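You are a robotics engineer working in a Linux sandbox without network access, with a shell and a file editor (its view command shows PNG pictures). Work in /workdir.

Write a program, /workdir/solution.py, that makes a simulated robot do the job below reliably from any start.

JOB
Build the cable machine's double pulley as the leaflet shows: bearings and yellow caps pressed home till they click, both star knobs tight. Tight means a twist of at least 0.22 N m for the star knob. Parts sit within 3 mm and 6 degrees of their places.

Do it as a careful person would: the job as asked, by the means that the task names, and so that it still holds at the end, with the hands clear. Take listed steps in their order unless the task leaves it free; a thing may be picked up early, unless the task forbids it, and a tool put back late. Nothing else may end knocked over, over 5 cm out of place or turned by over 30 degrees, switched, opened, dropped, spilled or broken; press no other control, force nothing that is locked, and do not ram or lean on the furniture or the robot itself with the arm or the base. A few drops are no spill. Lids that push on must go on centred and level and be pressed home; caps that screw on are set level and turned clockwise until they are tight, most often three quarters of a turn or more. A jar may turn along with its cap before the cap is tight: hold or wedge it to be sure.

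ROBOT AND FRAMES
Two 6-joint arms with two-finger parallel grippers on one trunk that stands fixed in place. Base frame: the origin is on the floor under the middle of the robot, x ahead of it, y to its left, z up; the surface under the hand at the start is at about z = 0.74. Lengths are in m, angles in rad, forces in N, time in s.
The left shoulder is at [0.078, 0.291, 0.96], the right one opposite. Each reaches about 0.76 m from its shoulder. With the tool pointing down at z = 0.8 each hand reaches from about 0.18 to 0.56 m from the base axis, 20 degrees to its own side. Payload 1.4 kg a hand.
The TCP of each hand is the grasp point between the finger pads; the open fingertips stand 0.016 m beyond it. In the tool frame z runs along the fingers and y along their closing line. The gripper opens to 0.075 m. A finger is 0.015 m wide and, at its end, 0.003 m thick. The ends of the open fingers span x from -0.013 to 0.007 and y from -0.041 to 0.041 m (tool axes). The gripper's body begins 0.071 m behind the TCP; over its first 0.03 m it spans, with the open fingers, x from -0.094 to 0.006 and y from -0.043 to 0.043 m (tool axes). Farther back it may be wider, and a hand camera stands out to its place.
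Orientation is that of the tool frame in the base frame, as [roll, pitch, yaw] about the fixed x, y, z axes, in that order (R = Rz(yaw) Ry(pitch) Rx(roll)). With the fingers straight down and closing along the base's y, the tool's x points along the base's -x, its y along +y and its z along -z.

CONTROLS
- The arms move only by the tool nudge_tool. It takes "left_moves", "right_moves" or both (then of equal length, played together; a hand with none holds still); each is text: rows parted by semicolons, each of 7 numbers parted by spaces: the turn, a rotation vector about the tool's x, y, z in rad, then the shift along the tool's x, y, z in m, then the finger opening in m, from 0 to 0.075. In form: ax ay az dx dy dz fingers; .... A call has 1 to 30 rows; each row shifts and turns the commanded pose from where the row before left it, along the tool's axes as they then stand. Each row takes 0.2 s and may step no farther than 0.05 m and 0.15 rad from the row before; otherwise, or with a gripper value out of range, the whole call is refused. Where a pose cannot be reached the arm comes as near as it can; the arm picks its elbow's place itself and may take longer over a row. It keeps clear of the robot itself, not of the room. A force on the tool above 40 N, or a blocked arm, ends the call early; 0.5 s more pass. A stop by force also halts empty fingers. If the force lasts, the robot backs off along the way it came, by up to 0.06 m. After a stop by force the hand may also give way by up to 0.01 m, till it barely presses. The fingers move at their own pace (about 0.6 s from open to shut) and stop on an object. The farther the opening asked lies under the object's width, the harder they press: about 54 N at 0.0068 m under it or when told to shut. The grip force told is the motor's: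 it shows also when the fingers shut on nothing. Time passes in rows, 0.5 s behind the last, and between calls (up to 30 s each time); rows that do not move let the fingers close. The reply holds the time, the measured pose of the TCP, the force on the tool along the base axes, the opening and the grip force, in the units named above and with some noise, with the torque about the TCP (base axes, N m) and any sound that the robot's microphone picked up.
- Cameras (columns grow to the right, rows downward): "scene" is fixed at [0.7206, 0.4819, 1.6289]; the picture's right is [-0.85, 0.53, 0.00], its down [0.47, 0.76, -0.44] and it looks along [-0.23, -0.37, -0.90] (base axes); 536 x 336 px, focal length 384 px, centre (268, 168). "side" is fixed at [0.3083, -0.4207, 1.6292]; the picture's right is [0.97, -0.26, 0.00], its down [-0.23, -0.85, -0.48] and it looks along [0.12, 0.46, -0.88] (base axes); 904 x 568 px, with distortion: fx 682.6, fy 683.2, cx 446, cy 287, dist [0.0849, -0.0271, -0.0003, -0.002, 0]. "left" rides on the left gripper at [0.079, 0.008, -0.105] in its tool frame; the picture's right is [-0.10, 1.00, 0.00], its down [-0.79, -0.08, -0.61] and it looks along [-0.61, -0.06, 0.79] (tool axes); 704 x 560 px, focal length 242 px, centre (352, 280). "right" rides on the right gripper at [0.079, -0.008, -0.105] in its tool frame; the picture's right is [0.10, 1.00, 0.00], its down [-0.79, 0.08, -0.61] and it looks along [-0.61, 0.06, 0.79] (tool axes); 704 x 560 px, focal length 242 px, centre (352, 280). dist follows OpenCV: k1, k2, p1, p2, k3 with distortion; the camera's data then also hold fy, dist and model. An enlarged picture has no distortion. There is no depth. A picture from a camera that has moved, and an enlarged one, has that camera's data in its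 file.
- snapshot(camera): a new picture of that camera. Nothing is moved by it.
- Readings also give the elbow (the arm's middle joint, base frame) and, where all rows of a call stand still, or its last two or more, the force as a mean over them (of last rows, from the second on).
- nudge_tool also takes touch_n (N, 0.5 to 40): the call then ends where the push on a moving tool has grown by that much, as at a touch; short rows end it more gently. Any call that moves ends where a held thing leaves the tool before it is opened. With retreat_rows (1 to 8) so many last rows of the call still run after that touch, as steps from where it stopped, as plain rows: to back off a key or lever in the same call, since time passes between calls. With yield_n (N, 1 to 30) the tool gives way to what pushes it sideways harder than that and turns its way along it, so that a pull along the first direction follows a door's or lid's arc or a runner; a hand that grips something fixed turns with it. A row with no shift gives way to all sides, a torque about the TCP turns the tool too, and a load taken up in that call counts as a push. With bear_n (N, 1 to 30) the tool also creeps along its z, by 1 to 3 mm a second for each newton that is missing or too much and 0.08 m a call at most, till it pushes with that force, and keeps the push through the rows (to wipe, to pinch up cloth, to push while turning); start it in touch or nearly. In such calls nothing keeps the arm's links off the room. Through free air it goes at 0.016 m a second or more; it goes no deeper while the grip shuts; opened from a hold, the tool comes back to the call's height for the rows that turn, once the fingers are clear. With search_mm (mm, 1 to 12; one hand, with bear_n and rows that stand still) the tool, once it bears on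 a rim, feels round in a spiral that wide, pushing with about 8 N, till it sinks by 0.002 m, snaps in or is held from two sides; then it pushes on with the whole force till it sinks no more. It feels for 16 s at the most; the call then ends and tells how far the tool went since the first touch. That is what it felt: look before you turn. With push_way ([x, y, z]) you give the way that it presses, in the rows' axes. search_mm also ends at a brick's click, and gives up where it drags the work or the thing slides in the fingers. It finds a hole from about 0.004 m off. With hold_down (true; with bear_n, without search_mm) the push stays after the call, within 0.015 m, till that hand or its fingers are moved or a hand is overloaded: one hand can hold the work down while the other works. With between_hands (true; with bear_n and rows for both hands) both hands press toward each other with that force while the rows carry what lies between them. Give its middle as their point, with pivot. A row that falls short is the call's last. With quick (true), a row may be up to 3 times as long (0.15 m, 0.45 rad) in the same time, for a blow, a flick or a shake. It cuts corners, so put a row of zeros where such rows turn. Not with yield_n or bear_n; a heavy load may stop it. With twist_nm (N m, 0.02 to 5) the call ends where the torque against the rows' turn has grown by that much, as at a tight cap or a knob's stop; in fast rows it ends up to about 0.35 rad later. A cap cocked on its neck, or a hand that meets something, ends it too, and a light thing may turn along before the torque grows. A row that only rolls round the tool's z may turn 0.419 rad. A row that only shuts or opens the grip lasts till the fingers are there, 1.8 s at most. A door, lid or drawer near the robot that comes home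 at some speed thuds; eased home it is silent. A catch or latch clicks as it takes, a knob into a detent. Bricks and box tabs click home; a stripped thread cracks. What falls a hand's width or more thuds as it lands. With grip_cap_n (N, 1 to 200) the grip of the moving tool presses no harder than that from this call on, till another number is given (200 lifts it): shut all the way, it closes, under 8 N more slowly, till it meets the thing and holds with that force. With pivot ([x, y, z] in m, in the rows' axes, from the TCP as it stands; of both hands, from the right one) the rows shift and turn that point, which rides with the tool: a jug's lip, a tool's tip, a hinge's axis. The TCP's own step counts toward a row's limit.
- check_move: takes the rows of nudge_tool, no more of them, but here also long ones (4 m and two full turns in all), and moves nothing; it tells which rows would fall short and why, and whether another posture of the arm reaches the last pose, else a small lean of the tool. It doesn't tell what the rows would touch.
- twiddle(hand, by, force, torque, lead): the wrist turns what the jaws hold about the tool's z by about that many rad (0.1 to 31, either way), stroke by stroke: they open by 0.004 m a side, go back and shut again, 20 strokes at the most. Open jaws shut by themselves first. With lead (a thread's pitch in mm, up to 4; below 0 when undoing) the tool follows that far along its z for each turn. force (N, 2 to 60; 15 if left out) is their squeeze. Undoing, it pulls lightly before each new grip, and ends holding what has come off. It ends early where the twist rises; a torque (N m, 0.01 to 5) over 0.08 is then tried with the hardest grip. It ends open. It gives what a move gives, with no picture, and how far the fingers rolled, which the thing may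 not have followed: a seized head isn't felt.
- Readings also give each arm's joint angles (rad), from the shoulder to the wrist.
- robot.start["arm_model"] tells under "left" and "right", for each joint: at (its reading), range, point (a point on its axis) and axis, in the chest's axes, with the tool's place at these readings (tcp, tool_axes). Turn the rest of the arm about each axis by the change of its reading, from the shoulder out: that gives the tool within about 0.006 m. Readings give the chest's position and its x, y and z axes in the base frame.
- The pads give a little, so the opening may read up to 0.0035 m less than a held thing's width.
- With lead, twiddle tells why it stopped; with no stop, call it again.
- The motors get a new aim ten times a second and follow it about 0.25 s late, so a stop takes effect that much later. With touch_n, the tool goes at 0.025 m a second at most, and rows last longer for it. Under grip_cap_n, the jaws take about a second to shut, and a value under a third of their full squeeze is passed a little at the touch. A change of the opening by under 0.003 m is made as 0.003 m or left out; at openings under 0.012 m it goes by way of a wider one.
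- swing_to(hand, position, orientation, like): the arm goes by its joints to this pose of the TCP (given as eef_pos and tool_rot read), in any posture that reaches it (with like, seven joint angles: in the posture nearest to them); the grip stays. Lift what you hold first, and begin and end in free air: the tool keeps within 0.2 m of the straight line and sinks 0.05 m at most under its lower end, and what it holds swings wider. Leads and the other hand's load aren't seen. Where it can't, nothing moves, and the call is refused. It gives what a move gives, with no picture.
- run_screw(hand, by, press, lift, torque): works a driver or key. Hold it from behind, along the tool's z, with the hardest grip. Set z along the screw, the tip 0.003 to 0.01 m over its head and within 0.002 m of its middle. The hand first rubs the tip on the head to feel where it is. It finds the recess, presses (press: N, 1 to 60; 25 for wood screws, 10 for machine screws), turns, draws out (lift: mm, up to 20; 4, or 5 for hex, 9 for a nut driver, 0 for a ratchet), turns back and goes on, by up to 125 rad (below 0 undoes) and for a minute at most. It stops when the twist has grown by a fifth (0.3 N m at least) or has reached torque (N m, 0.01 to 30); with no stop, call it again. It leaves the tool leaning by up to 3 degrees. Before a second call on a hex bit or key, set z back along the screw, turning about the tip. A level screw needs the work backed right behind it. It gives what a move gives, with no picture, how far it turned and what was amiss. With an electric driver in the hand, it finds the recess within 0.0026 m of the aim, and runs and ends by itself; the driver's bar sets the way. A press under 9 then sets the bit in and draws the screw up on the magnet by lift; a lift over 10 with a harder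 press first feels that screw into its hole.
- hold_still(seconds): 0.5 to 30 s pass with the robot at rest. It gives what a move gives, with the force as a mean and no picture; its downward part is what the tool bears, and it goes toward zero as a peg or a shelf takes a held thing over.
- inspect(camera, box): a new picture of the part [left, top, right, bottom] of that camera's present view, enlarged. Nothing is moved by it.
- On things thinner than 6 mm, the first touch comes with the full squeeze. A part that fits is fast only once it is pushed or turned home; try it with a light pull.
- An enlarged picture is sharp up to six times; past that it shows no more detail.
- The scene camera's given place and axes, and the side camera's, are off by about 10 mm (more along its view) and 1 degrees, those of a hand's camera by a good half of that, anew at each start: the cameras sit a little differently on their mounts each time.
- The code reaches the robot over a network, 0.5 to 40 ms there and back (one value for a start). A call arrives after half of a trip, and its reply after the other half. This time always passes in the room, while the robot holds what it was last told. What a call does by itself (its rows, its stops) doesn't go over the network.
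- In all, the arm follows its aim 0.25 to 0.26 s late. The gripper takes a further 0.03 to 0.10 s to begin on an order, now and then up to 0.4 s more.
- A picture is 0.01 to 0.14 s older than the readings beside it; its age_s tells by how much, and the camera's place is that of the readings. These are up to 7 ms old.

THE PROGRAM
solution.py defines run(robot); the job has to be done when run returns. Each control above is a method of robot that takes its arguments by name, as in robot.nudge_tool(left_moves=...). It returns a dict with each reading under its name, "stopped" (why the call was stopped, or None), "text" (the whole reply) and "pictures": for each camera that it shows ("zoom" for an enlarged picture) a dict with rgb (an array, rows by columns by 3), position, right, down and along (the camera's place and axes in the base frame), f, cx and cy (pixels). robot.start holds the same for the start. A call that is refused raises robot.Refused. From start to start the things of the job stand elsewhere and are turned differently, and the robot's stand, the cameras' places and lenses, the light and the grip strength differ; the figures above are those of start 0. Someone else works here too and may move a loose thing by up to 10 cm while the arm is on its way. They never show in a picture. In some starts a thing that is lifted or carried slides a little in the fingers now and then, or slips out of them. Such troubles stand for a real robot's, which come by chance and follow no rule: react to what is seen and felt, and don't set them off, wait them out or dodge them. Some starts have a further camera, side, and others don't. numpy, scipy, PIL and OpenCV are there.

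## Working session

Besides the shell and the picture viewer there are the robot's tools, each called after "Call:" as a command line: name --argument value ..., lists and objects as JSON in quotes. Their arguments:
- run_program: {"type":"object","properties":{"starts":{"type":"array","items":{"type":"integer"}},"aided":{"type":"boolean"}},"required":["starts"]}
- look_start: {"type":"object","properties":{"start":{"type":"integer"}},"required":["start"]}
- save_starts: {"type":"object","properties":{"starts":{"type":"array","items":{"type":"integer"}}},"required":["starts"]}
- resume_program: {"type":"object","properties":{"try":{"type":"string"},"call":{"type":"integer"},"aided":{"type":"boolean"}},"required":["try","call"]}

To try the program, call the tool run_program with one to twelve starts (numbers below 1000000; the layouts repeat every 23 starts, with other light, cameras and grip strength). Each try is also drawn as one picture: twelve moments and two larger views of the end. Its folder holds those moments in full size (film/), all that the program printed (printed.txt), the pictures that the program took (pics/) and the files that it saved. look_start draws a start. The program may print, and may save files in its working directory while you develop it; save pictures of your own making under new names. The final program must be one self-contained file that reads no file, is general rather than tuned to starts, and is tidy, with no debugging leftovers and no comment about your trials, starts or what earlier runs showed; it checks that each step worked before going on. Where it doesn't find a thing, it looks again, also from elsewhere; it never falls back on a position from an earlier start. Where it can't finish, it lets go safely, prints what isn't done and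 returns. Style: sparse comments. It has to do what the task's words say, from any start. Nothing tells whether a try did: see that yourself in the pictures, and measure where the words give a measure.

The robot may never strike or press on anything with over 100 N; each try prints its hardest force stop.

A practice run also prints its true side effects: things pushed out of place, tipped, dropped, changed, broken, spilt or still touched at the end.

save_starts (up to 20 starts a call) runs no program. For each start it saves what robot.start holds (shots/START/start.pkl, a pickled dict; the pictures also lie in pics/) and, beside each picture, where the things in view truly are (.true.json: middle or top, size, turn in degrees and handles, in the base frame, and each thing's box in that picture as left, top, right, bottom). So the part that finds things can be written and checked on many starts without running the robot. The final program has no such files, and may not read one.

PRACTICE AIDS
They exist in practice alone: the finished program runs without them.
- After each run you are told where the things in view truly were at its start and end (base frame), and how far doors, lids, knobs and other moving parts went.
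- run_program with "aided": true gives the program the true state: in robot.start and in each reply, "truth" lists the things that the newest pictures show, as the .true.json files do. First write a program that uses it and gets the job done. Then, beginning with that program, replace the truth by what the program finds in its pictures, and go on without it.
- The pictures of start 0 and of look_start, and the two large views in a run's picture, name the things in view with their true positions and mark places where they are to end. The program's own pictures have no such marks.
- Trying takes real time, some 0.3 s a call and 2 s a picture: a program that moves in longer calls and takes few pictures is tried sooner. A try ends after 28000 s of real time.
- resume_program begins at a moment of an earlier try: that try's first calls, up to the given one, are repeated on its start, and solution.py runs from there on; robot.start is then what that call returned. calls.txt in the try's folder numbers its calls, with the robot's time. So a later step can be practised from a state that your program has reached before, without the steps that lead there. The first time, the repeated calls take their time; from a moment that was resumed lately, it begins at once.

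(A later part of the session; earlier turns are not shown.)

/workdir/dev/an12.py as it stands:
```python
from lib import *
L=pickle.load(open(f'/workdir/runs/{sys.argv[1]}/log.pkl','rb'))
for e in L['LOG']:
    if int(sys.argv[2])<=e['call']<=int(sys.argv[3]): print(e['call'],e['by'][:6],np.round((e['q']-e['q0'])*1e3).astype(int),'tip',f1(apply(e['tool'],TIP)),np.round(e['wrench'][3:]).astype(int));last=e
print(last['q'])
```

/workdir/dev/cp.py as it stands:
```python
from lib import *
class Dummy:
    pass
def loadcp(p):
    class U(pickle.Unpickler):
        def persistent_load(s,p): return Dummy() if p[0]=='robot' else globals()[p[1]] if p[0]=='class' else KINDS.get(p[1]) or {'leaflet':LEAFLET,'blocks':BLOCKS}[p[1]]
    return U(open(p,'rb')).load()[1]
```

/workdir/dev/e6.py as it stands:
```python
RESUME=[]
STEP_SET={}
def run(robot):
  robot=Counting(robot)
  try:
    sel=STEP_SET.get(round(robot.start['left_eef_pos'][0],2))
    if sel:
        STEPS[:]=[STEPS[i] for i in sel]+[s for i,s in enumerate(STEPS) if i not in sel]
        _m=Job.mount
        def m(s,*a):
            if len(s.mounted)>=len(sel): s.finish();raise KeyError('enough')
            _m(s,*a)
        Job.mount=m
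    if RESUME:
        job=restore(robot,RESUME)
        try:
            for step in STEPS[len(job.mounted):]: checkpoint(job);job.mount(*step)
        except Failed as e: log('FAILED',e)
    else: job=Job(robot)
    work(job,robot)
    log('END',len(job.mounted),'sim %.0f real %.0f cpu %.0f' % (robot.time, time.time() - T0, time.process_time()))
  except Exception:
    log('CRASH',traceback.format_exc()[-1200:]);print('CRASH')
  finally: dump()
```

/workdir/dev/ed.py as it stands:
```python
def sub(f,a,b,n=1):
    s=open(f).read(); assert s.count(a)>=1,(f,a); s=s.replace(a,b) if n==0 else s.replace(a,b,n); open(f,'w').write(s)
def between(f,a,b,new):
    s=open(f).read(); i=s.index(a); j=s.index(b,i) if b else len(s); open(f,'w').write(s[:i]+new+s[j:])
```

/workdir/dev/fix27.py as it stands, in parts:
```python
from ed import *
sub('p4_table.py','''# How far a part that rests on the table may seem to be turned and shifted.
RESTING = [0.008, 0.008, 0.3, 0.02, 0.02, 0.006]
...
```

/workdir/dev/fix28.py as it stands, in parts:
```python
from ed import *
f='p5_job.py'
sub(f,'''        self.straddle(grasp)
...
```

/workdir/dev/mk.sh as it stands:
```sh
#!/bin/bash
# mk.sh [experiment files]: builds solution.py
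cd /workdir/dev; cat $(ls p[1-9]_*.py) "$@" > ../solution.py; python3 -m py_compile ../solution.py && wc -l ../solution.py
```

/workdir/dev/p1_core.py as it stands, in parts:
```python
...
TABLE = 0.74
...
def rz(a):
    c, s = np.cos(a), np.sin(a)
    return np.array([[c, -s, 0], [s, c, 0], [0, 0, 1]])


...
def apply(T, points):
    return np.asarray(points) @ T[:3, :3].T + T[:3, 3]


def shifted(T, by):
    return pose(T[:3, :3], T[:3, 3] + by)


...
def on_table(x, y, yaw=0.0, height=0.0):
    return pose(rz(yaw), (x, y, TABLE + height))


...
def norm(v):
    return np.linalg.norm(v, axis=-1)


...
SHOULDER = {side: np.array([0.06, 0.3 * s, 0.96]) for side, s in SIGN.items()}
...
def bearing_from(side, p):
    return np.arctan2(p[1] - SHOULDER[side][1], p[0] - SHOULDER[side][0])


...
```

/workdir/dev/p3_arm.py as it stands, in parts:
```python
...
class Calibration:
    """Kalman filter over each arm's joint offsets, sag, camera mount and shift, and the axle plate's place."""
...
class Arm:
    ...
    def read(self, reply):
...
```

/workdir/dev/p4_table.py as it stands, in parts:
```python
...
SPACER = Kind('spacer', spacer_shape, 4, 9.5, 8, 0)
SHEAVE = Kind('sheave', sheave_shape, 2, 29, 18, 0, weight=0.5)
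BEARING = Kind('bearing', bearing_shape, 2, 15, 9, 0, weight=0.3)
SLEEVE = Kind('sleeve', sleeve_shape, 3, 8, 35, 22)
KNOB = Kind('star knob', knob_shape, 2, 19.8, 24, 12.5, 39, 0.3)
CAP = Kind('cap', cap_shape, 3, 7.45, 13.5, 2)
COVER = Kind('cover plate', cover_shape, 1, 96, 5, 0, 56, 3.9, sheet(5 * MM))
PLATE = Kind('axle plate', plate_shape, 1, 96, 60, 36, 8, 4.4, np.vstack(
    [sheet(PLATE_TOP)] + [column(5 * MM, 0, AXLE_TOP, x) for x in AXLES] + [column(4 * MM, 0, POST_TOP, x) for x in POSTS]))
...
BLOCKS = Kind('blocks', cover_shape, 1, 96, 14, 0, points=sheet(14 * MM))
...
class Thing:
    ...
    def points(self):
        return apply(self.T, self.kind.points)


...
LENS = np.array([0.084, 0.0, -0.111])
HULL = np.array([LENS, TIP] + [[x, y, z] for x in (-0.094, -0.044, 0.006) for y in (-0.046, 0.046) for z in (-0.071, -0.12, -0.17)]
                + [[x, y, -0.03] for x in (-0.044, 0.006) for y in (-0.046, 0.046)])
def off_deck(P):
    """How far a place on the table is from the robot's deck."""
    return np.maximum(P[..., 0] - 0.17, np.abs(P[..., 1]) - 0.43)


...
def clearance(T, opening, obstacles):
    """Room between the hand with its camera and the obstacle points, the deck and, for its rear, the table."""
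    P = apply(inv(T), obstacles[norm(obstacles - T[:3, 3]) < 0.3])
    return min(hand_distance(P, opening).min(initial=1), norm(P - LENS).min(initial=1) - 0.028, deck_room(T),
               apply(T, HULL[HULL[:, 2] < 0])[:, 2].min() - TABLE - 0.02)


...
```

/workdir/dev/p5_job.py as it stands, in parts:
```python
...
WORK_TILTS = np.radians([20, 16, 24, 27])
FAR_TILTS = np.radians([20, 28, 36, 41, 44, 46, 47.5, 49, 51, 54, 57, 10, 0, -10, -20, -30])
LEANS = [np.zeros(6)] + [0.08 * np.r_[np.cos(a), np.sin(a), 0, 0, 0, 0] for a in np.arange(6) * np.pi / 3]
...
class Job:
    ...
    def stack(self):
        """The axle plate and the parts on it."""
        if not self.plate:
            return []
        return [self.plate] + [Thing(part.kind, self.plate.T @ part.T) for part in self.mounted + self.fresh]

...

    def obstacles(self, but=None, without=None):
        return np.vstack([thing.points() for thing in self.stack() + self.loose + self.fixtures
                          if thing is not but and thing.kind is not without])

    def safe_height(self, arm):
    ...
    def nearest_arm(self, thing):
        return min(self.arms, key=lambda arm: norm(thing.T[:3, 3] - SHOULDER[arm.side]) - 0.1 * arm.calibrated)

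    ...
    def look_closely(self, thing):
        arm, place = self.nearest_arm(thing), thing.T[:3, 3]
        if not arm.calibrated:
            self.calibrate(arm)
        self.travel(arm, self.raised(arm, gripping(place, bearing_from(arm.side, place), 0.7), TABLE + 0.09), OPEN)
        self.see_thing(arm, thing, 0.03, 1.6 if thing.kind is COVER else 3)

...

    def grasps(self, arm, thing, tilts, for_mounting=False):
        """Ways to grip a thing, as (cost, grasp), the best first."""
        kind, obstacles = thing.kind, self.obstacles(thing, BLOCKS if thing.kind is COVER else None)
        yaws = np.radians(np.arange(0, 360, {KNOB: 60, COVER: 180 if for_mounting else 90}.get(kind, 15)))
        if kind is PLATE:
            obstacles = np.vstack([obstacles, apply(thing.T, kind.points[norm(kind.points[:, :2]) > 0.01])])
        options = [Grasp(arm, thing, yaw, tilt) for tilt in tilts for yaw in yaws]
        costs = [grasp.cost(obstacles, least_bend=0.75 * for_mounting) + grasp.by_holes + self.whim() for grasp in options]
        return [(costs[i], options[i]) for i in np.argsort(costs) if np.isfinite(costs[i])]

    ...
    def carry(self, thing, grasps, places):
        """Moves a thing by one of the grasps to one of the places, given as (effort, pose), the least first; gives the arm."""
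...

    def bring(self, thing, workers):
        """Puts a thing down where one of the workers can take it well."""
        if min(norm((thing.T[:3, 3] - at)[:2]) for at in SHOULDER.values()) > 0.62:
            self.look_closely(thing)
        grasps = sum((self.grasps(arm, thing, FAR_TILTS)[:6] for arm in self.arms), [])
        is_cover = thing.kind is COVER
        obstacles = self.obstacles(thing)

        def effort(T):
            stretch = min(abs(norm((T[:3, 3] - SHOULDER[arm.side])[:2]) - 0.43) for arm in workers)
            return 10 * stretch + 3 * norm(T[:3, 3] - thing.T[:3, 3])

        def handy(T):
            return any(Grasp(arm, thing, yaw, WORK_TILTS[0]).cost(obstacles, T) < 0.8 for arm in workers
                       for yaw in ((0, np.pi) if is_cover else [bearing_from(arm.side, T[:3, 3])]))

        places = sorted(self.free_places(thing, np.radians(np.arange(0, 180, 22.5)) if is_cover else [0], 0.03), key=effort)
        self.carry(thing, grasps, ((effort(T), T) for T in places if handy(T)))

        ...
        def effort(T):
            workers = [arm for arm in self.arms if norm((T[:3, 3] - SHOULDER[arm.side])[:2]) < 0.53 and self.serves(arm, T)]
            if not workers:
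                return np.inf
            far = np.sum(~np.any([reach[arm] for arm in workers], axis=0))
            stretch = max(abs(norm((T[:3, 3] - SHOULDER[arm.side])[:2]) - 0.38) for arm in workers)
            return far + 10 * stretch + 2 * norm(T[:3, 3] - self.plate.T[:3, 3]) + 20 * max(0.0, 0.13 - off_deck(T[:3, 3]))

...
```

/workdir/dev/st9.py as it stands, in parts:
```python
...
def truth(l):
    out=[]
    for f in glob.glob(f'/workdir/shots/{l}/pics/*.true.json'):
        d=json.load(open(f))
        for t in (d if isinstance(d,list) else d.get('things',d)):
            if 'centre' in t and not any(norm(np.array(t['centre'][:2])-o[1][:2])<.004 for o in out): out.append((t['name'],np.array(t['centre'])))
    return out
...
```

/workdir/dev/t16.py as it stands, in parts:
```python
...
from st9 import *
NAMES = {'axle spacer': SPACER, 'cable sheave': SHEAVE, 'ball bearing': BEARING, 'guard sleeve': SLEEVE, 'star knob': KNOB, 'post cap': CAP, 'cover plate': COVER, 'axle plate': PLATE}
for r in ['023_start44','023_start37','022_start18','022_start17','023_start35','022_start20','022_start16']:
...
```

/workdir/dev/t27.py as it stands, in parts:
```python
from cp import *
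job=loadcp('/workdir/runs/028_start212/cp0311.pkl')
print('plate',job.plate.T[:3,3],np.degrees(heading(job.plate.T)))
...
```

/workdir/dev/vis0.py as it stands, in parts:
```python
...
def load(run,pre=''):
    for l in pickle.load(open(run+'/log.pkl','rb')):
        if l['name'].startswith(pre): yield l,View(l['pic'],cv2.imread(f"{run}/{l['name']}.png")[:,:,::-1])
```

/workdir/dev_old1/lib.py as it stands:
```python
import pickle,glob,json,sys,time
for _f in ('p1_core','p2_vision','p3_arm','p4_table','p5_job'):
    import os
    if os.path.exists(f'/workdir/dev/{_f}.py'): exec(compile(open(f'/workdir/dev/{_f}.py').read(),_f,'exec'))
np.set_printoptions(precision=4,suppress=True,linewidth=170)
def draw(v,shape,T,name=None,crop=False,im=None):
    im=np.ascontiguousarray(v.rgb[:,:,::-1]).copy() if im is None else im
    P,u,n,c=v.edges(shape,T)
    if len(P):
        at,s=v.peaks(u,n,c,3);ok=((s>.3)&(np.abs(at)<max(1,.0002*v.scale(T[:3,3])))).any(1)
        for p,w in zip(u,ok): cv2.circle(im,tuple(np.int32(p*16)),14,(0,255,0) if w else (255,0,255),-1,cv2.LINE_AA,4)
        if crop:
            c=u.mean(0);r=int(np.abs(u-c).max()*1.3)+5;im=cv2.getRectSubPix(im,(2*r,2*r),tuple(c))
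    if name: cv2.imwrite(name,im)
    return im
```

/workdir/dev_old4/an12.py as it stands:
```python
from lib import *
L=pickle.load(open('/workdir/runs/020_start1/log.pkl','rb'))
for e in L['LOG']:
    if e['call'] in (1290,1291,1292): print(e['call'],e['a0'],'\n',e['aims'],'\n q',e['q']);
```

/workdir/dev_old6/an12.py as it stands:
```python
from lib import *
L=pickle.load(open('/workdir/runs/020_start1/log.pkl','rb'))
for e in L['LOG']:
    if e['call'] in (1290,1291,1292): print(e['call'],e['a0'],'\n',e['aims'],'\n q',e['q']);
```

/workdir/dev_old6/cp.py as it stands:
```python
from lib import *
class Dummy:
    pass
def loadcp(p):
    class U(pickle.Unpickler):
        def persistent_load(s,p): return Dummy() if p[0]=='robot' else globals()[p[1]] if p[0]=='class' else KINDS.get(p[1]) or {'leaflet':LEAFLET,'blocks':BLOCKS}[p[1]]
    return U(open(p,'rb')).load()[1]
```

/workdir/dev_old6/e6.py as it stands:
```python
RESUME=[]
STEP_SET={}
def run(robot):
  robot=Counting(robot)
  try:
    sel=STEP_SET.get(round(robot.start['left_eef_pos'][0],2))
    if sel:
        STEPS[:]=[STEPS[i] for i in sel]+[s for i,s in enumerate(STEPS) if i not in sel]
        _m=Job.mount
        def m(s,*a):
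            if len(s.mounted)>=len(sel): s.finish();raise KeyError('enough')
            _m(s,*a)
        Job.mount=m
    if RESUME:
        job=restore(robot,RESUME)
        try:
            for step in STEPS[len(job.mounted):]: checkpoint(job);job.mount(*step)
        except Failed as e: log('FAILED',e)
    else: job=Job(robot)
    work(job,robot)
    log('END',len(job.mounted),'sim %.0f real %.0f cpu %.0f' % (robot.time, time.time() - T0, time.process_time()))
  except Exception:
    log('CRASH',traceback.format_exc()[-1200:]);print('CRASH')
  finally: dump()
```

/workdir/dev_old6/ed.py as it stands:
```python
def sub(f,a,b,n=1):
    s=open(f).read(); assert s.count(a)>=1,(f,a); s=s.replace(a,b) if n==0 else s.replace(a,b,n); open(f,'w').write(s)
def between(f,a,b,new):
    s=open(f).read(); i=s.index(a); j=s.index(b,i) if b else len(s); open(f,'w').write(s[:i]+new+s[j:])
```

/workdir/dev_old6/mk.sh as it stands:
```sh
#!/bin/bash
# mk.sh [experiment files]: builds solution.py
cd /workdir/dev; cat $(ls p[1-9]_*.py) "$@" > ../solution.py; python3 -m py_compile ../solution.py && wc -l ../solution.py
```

```bash
cd /workdir; grep -n "press\|heard" runs/028_start221/out.txt | head -40; awk -F/ '$1>=280 && $1<=400' runs/028_start221/out.txt | grep -v "slab\|cand" | cut -c1-170
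```

```text
175:286/57 press 8 [-0.3 0.4 0.6] [-1.5  0.5 11.1] False
176:287/57 press 15 [-1.6 0.6 -0.1] [-0.3 -0.8 18.1] False
177:288/57    ! heard: snap
178:288/57 press 21 [-2.1 -0.2 -2.4] [-1.4  0.3 24.5] True
323:508/92 press 8 [-1.4 0.8 0.1] [1.2 0.  9. ] False
324:509/92    ! heard: snap
325:509/92 press 15 [-2.4 0.7 -1.9] [-0.6  0.4 17.2] True
854:1377/200 press 8 [1.7 2.8 0.3] [ 2.3  2.4 10.6] False
855:1378/200    ! heard: snap
856:1378/200 press 15 [2.6 3.7 -2.1] [-1.  -0.6 17. ] True
879:1420/209 press 8 [1.0 1.3 0.5] [-0.3  1.4  9.6] False
880:1421/209 press 15 [1.7 2.2 -0.3] [ 0.3  0.7 16. ] False
881:1422/209    ! heard: snap
882:1422/209 press 21 [2.6 2.4 -2.6] [-0.3 -0.5 22.7] True
915:1502/222 press 8 [-0.7 3.4 1.3] [-0.2  1.4  9.9] False
916:1503/222    ! heard: snap | stopped in row 7 (right hand): the force on the tool passed its limit at 40 N (the readings are from after the stop); the commanded pose is now the measured one
281/57 plate left q 0.71 n 227 [0.9 -1.5 3.3 0.9 0.7 0.1]
286/57 press 8 [-0.3 0.4 0.6] [-1.5  0.5 11.1] False
287/57 press 15 [-1.6 0.6 -0.1] [-0.3 -0.8 18.1] False
288/57    ! heard: snap
288/57 press 21 [-2.1 -0.2 -2.4] [-1.4  0.3 24.5] True
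291/58 plate left q 0.72 n 245 [-1.4 1.5 -4.4 -0.5 -0.7 0.0]
291/58 mounted bearing q 0.51 n 51 [-0.0 -1.0 1.1] [0.0 0.8 1000.0]
291/58 CHECKPOINT 5 sim 454 real 498 cpu 35
291/58 PICK bearing left yaw -15 tilt 36 [643.9 193.6 740.0]
294/59 thing bearing q 0.96 n 127 [2.4 -0.1 -7.4 -1.8 -0.3 -1.8] [642.1 193.3 738.2]
296/60 thing bearing q 0.05 n 6 [-0.1 0.1 0.3 -9.2 11.5 4.2] [633.0 204.8 742.4]
298/61 thing bearing q 0.00 n 0 [0.0 0.0 0.0 -4.0 -4.0 0.0] [638.1 189.3 738.2]
298/61 FAILED the bearing is not where it was ['mount', 'fetch', 'bring', 'carry', 'pick', 'measure', 'see_thing']
313/63 plate left q 0.72 n 302 [-1.5 -2.4 3.1 2.4 0.2 -0.1]
319/64 SURVEY 0 {'sleeve': 1, 'cover plate': 1, 'cap': 2}
327/65 SURVEY 1 {}
327/65 CHECKPOINT 5 sim 503 real 547 cpu 48
332/66 thing bearing q 0.99 n 131 [0.5 -0.7 -3.6 -8.5 7.4 4.0] [729.1 210.2 744.0]
332/66 PICK bearing left yaw 0 tilt 49 [729.1 210.2 744.0]
335/67 thing bearing q 1.00 n 132 [0.5 -0.8 -0.0 0.8 0.4 0.0] [729.9 210.6 744.1]
337/68 thing bearing q 0.95 n 125 [1.9 0.1 3.5 -0.2 0.1 -0.7] [729.8 210.7 743.3]
341/68 short [2.5]
342/68 short [9.3]
342/68 at [6.6 0.2 9.3]
344/68 grip w 23.4 f 0
345/68 FAILED the bearing is not between the fingers ['mount', 'fetch', 'bring', 'carry', 'pick', 'grip']
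360/70 plate left q 0.73 n 305 [-0.4 -0.0 0.3 -0.4 0.3 -0.3]
366/71 SURVEY 0 {'sleeve': 2, 'cover plate': 1, 'star knob': 1, 'cap': 2}
374/72 SURVEY 1 {'sleeve': 1}
382/73 SURVEY 2 {'sleeve': 1}
390/74 SURVEY 3 {}
390/74 CHECKPOINT 5 sim 601 real 634 cpu 66
395/75 thing bearing q 0.98 n 130 [0.7 -1.1 -5.5 -0.2 1.1 4.5] [729.6 211.8 744.5]
395/75 FAILED there is no way to move the bearing ['mount', 'fetch', 'bring', 'carry']
```

```bash
cd /workdir; awk -F/ '$1>=395 && $1<=480' runs/028_start221/out.txt | grep -v "slab\|cand" | cut -c1-170; cd dev; python3 an12.py 028_start221 337 345 | cut -c1-200
```

```text
395/75 thing bearing q 0.98 n 130 [0.7 -1.1 -5.5 -0.2 1.1 4.5] [729.6 211.8 744.5]
395/75 FAILED there is no way to move the bearing ['mount', 'fetch', 'bring', 'carry']
409/77 plate left q 0.70 n 295 [-1.5 -0.4 0.6 0.3 -0.4 -0.1]
415/78 SURVEY 0 {'sleeve': 1, 'cover plate': 1, 'star knob': 1, 'cap': 2}
423/79 SURVEY 1 {}
423/79 CHECKPOINT 5 sim 654 real 695 cpu 85
428/80 thing bearing q 0.98 n 129 [0.6 -0.5 -33.6 -0.5 0.0 4.5] [729.0 211.9 744.5]
428/80 PICK bearing left yaw -0 tilt 49 [729.0 211.9 744.5]
431/81 thing bearing q 0.98 n 130 [0.5 -0.7 -0.0 0.2 -2.7 -0.2] [729.2 209.2 744.3]
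433/82 thing bearing q 0.92 n 121 [0.9 -3.1 -1.0 0.7 0.4 3.3] [729.9 209.6 747.6]
435/82 short [-1.1]
435/82 at [2.1 1.9 -1.1]
437/82 grip w 28.5 f 39
437/82 PUT bearing [490.0 275.0 740.0] 0.0
442/82 down [490.2 275.1 743.1] w 28.5
445/82 PICK bearing left yaw 0 tilt 20 [490.2 275.1 740.0]
448/83 thing bearing q 0.95 n 126 [1.4 0.0 -0.4 -3.1 0.1 -0.9] [487.1 275.2 739.1]
450/84 thing bearing q 0.86 n 114 [2.2 -0.2 -0.1 0.6 -0.1 -0.8] [487.6 275.1 738.3]
455/84 short [2.1]
456/84 short [2.0]
456/84 at [-2.8 0.2 2.0]
458/84 grip w 28.9 f 36
460/85 load bearing q 0.82 n 105 [-5.2 0.7 1.7 -0.1 -0.1 -0.1] w 28.9
460/85 THREAD bearing 0.041 cost 0.32 yaw 8 [3.8 -0.1 19.0] [-345.8 -14.8 -938.2]
462/86 plate left q 0.65 n 110 [0.3 0.7 -0.7 -2.1 -0.3 0.4]
463/87 load bearing q 0.66 n 84 [2.8 -6.4 -1.4 -0.3 0.0 -0.0] w 28.9
463/87 post q 0.38 n 21 [-0.0 0.0 -0.0]
465/88 plate left q 0.77 n 101 [-0.2 -0.2 -2.3 -0.9 -0.6 0.1]
480/89 plate left q 0.71 n 90 [-0.6 0.2 3.4 1.1 0.7 0.1]
338 pulse [ -1 -23  42 -14   0   0] tip [726.9 212.1 754.2] [ 2  0 -1]
339 pulse [  0   0 -27  10   0   0] tip [731.3 211.6 763.9] [ 3  0 -1]
340 follow [  0  21  18 -52  -6   3] tip [733.5 210.0 751.1] [ 5  0 -1]
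341 follow [ 0 12 -9  2  1  1] tip [732.4 210.2 745.9] [-1  0  0]
342 follow [ -2   1 -18   1  -1   0] tip [736.4 210.9 752.7] [-7  1  2]
343 relax [  0   0 -15   9   0   0] tip [738.0 210.6 757.3] [-1  0  0]
344 set_op [0 0 1 0 0 1] tip [737.9 210.8 757.1] [-3  0  0]
345 set_op [ 0  0  2  0 -1  0] tip [737.6 210.6 756.8] [ 4 -1 -1]
[0.1467 1.4765 0.4373 0.3993 1.6699 0.0784]
```

```bash
cd /workdir/dev; cp -r /workdir/dev /workdir/dev_old7 2>/dev/null; python3 - <<'E'
from ed import *
sub('p4_table.py',"""               apply(T, HULL[HULL[:, 2] < 0])[:, 2].min() - TABLE - 0.02)""","""               apply(T, LENS)[2] - TABLE - 0.02, apply(T, HULL[2:])[:, 2].min() - TABLE - 0.008)""",1)
sub('p5_job.py',"10, 0, -10, -20, -30])","10, 0, -10, -20, -27, -32, -36])",1)
E
cat > t28.py <<'E'
from st9 import *
N={'axle spacer': SPACER, 'cable sheave': SHEAVE, 'ball bearing': BEARING, 'guard sleeve': SLEEVE, 'star knob': KNOB, 'post cap': CAP, 'cover plate': COVER, 'axle plate': PLATE}
job=loadcp('/workdir/runs/028_start212/cp0311.pkl');job.calibration=Calibration()
for a in job.arms:a.calibration=job.calibration
job.mounted=[];job.fixtures=[];job.setbacks=Counter()
order=[PLATE,SPACER,SHEAVE,BEARING,SLEEVE,COVER,KNOB,CAP]
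for l in map(int,sys.argv[1:]):
    things=[]
    for f in glob.glob(f'/workdir/shots/{l}/pics/*.true.json'):
        for t in json.load(open(f))['things']:
            if 'centre' in t and not any(norm(np.array(t['centre'][:2])-o.T[:2,3])<.004 for o in things):
                k=N[t['name']];things.append(Thing(k,on_table(*t['centre'][:2],np.radians(t['yaw']) if k in (PLATE,COVER,KNOB) else 0,.014*(k is COVER)),k is COVER))
    job.plate=[t for t in things if t.kind is PLATE][0]
    for th in things:
        job.loose=[t for t in things if t.kind is not PLATE and order.index(t.kind)>=order.index(th.kind)]
        r=min(norm((th.T[:3,3]-s)[:2]) for s in SHOULDER.values())
        if .3<r<.6 and off_deck(th.T[:3,3])>.12: continue
        T0=th.T;res=[]
        for d in (-.01,0,.01):
            th.T=shifted(T0,d*rz(bearing_from(job.nearest_arm(th).side,T0[:3,3]))[:,0])
            g=sorted(sum((job.grasps(a,th,FAR_TILTS)[:1] for a in job.arms),[]),key=lambda x:x[0])
            res.append('%.1f/%d'%(g[0][0],np.degrees(g[0][1].tilt)) if g else 'NONE')
        th.T=T0
        if any(x=='NONE' or float(x.split('/')[0])>1.3 for x in res): print(l,th.kind.name,T0[:2,3],'r %.3f'%r,res,flush=True)
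E
(python3 t28.py $(seq 0 11) > /tmp/a.txt &  python3 t28.py $(seq 12 22) > /tmp/b.txt; wait; cat /tmp/a.txt /tmp/b.txt)
```

```text
0 cover plate [0.655 0.116] r 0.623 ['1.4/41', '1.4/41', '1.5/44']
1 cover plate [0.66  0.109] r 0.630 ['1.5/41', '1.5/44', '1.6/46']
2 cover plate [0.646 0.083] r 0.625 ['NONE', 'NONE', '3.3/36']
4 sleeve [ 0.721 -0.076] r 0.698 ['1.1/54', '1.6/54', '2.2/54']
5 bearing [0.217 0.335] r 0.161 ['2.2/-32', '1.5/-32', '1.0/-27']
6 cover plate [0.663 0.175] r 0.616 ['1.3/36', '1.4/41', '1.4/41']
7 sheave [0.748 0.315] r 0.688 ['1.3/47', '1.9/47', '3.2/51']
7 cover plate [0.682 0.149] r 0.640 ['2.0/47', 'NONE', 'NONE']
8 cover plate [ 0.623 -0.03 ] r 0.624 ['1.5/41', '1.6/44', '2.3/47']
10 spacer [0.701 0.373] r 0.645 ['0.5/41', '1.0/41', '1.9/41']
10 cover plate [0.665 0.217] r 0.611 ['3.6/28', 'NONE', 'NONE']
11 spacer [0.661 0.038] r 0.656 ['1.8/44', '1.3/47', '1.2/46']
12 cover plate [0.652 0.079] r 0.632 ['NONE', 'NONE', 'NONE']
13 cover plate [0.612 0.014] r 0.622 ['1.5/41', '1.6/46', '2.6/49']
14 cover plate [ 0.653 -0.001] r 0.664 ['1.8/51', '2.2/51', '2.5/51']
15 cover plate [0.623 0.051] r 0.616 ['1.4/49', '1.9/49', '3.0/51']
16 spacer [ 0.666 -0.112] r 0.634 ['1.4/41', '0.8/41', '0.5/44']
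16 cover plate [ 0.601 -0.008] r 0.615 ['3.0/51', 'NONE', 'NONE']
17 spacer [0.683 0.051] r 0.671 ['NONE', 'NONE', 'NONE']
17 cover plate [0.623 0.07 ] r 0.608 ['1.4/36', '1.5/41', '1.5/41']
18 cover plate [0.673 0.02 ] r 0.674 ['2.1/51', '2.5/51', '3.5/51']
21 sleeve [0.679 0.026] r 0.677 ['0.8/49', '1.2/51', '1.8/54']
22 cover plate [0.669 0.088] r 0.645 ['NONE', 'NONE', 'NONE']
```

```bash
cd /workdir/dev; python3 - <<'E'
s=open('t28.py').read()
s=s.replace("        th.T=T0\n","""        th.T=T0
        if 'NONE' in res:
            L=job.loose
            for o in [job.plate]+L:
                if o is th or norm((o.T-th.T)[:2,3])>.3: continue
                P=job.plate
                if o is P: job.plate=None
                job.loose=[t for t in L if t is not o]
                g=sorted(sum((job.grasps(a,th,FAR_TILTS)[:1] for a in job.arms),[]),key=lambda x:x[0])
                job.plate=P
                print('    without',o.kind.name,o.T[:2,3],'%.1f/%d'%(g[0][0],np.degrees(g[0][1].tilt)) if g else 'NONE')
""")
open('t29.py','w').write(s)
E
(python3 t29.py 2 7 10 12 > /tmp/a.txt &  python3 t29.py 16 17 22 > /tmp/b.txt; wait; cat /tmp/a.txt /tmp/b.txt); cd ../runs; for l in 2 25 7 53 10 33 56 217 12 35 58 16 223 17 40 22 45 229; do for d in 02[4-8]_start$l; do [ -d $d ] && echo $d $(grep -h "PUT axle\|PICK cover\|END" $d/out.txt | cut -d' ' -f2- | head -3 | tr '\n' '|') $(grep END $d/out.txt| cut -d' ' -f2-3); done; done
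```

```text
    without axle plate [0.486 0.064] 1.5/41
    without cap [ 0.671 -0.151] NONE
2 cover plate [0.646 0.083] r 0.625 ['NONE', 'NONE', '3.3/36']
7 sheave [0.748 0.315] r 0.688 ['1.3/47', '1.9/47', '3.2/51']
    without axle plate [0.559 0.056] 1.5/44
    without star knob [0.48  0.076] NONE
7 cover plate [0.682 0.149] r 0.640 ['2.0/47', 'NONE', 'NONE']
10 spacer [0.701 0.373] r 0.645 ['0.5/41', '1.0/41', '1.9/41']
    without axle plate [0.539 0.242] 1.4/36
    without star knob [0.623 0.025] NONE
10 cover plate [0.665 0.217] r 0.611 ['3.6/28', 'NONE', 'NONE']
    without axle plate [0.521 0.101] 1.5/44
    without star knob [0.363 0.005] NONE
12 cover plate [0.652 0.079] r 0.632 ['NONE', 'NONE', 'NONE']
16 spacer [ 0.666 -0.112] r 0.634 ['1.4/41', '0.8/41', '0.5/44']
    without axle plate [ 0.479 -0.1  ] 1.6/41
    without cap [ 0.654 -0.26 ] NONE
16 cover plate [ 0.601 -0.008] r 0.615 ['3.0/51', 'NONE', 'NONE']
    without axle plate [0.531 0.046] 2.5/47
    without spacer [0.64  0.249] NONE
    without spacer [0.641 0.343] NONE
    without sleeve [0.532 0.185] NONE
    without sleeve [ 0.635 -0.191] NONE
    without cover plate [0.623 0.07 ] 2.8/46
    without star knob [ 0.632 -0.09 ] NONE
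17 spacer [0.683 0.051] r 0.671 ['NONE', 'NONE', 'NONE']
17 cover plate [0.623 0.07 ] r 0.608 ['1.4/36', '1.5/41', '1.5/41']
    without axle plate [0.53 0.05] 1.6/47
    without star knob [ 0.642 -0.193] NONE
    without cap [0.475 0.165] NONE
22 cover plate [0.669 0.088] r 0.645 ['NONE', 'NONE', 'NONE']
025_start53 PUT axle plate [315.0 0.0 740.0] -1.5707963267948968|END 3 sim 710 real 699 cpu 148| END 3
027_start53 PUT axle plate [315.0 0.0 740.0] 1.3089969389957472|PICK cover plate left yaw -1 tilt 46 [684.4 150.9 751.7]|PICK cover plate left yaw 67 tilt 20 [491.3 249.6 740.0]| END 17
028_start217 PUT axle plate [315.0 0.0 740.0] 1.3089969389957472|PICK cover plate left yaw 5 tilt 36 [664.5 217.1 754.0]|PICK cover plate left yaw 45 tilt 20 [487.9 226.0 740.0]| END 17
027_start58 PUT axle plate [290.0 0.0 740.0] -1.5707963267948968|PICK cover plate left yaw -4 tilt 41 [661.2 84.0 755.2]|PICK cover plate left yaw 45 tilt 20 [466.9 149.0 740.0]| END 17
028_start223 PUT axle plate [290.0 50.0 740.0] -1.5707963267948968|PICK cover plate left yaw -1 tilt 48 [600.7 -6.0 754.0]|PICK cover plate right yaw 23 tilt 20 [439.5 -97.6 740.0]| END 17
025_start40 PUT axle plate [390.0 0.0 740.0] 1.0471975511965976|END 7 sim 968 real 973 cpu 124| END 7
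027_start40 PUT axle plate [390.0 0.0 740.0] 1.0471975511965976|PICK cover plate left yaw 0 tilt 36 [625.1 69.8 754.0]|PICK cover plate left yaw 45 tilt 20 [488.6 223.8 740.0]| END 17
028_start229 PUT axle plate [315.0 0.0 740.0] -1.8325957145940461|PICK cover plate left yaw 2 tilt 51 [667.6 91.7 755.2]|PICK cover plate left yaw 67 tilt 20 [489.1 299.7 740.0]| END 17
```

```bash
cd /workdir/dev; grep -n "self.obstacles(\|self.grasps(" p5_job.py; python3 - <<'E'
from ed import *
f='p5_job.py'
sub(f,"""    def obstacles(self, but=None, without=None):
        return np.vstack([thing.points() for thing in self.stack() + self.loose + self.fixtures
                          if thing is not but and thing.kind is not without])
""","""    def obstacles(self, *but):
        return np.vstack([thing.points() for thing in self.stack() + self.loose + self.fixtures if thing not in but])
""",1)
sub(f,"""    def grasps(self, arm, thing, tilts, for_mounting=False):
        \"\"\"Ways to grip a thing, as (cost, grasp), the best first.\"\"\"
        kind, obstacles = thing.kind, self.obstacles(thing, BLOCKS if thing.kind is COVER else None)
""","""    def grasps(self, arm, thing, tilts, for_mounting=False, ignoring=None):
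        \"\"\"Ways to grip a thing, as (cost, grasp), the best first.\"\"\"
        kind = thing.kind
        obstacles = self.obstacles(thing, ignoring, *(other for other in self.fixtures if other.kind is BLOCKS and kind is COVER))
""",1)
sub(f,"""    def bring(self, thing, workers):
        \"\"\"Puts a thing down where one of the workers can take it well.\"\"\"
        if min(norm((thing.T[:3, 3] - at)[:2]) for at in SHOULDER.values()) > 0.62:
            self.look_closely(thing)
        grasps = sum((self.grasps(arm, thing, FAR_TILTS)[:6] for arm in self.arms), [])
""","""    def bring(self, thing, workers, away_from=None):
        \"\"\"Puts a thing down where one of the workers can take it well, or else clears away the part that bars it.\"\"\"
        if min(norm((thing.T[:3, 3] - at)[:2]) for at in SHOULDER.values()) > 0.62:
            self.look_closely(thing)
        grasps = sum((self.grasps(arm, thing, FAR_TILTS)[:6] for arm in self.arms), [])
        for other in () if grasps or away_from else self.loose:
            if 0 < norm((other.T - thing.T)[:2, 3]) < 0.2 and any(self.grasps(arm, thing, FAR_TILTS, ignoring=other) for arm in self.arms):
                return self.bring(other, workers, thing)
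""",1)
sub(f,"""        def handy(T):
            return any(""","""        def handy(T):
            if away_from and norm((T - away_from.T)[:2, 3]) < 0.18 + thing.kind.radius:
                return False
            return any(""",1)
sub(f,"""        self.carry(thing, grasps, ((effort(T), T) for T in places if handy(T)))""","""        return self.carry(thing, grasps, ((effort(T), T) for T in places if handy(T)))""",1)
E
cat > t30.py <<'E'
from cp import *
job=loadcp('/workdir/runs/028_start212/cp0311.pkl')
def pick(g): print('pick',g.thing.kind.name,g.thing.T[:2,3],g.arm.side,np.degrees([g.yaw,g.tilt]))
job.pick=pick;job.put_down=lambda a,T:print('put',T[:3,3]);job.look_closely=lambda t:None
th=[t for t in job.loose if t.kind is BEARING][0]
t=time.time();job.bring(th,job.arms[:1]);print(time.time()-t)
for p in ([.71,.3],[.70,.31],[.69,.29],[.68,.32]):
    th.T[:2,3]=p
    t=time.time()
    try: job.bring(th,job.arms[:1])
    except Failed as e: print(e)
    print(time.time()-t)
job.loose=[t for t in job.loose if not (t.kind is SLEEVE and abs(t.T[0,3]-.624)<.01)]
for p in ([.71,.3],[.70,.285],[.69,.29]):
    th.T[:2,3]=p
    t=time.time()
    try: job.bring(th,job.arms[:1])
    except Failed as e: print(e)
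    print(time.time()-t)
E
python3 t30.py
```

```text
396:        kind, obstacles = thing.kind, self.obstacles(thing, BLOCKS if thing.kind is COVER else None)
519:        others = cKDTree(self.obstacles(thing)[:, :2])
532:        obstacles, best, way = self.obstacles(thing), np.inf, None
553:        grasps = sum((self.grasps(arm, thing, FAR_TILTS)[:6] for arm in self.arms), [])
555:        obstacles = self.obstacles(thing)
571:        held, obstacles = arm.tool() @ arm.in_hand, self.obstacles(arm.load)
618:            grasps = sum((self.grasps(arm, self.plate, FAR_TILTS)[:12] for arm in self.arms), [])
627:        obstacles, options = self.obstacles(), [(np.inf, 0)]
650:                       for thing in things for cost, grasp in self.grasps(arm, thing, WORK_TILTS, True)]
812:        obstacles = self.obstacles()
pick bearing [0.217  0.3373] left [ 15. -32.]
put [0.49  0.275 0.74 ]
7.375929832458496
pick bearing [0.71 0.3 ] left [ 0. 44.]
put [0.49  0.275 0.74 ]
0.21019411087036133
pick bearing [0.7  0.31] left [15. 44.]
put [0.49  0.275 0.74 ]
0.23915433883666992
pick bearing [0.69 0.29] left [ 0. 44.]
put [0.49  0.275 0.74 ]
0.24542617797851562
pick sleeve [0.6538 0.2867] left [345.  36.]
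put [0.49 0.3  0.74]
0.4820749759674072
pick bearing [0.71 0.3 ] left [ 0. 44.]
put [0.49  0.275 0.74 ]
0.2332749366760254
pick bearing [0.7   0.285] left [ 0. 44.]
put [0.49  0.275 0.74 ]
0.23631763458251953
pick bearing [0.69 0.29] left [ 0. 44.]
put [0.49  0.275 0.74 ]
0.2507469654083252
```

```bash
cd /workdir/dev; ./mk.sh hooks.py e6.py
```

```text
2127 ../solution.py
```

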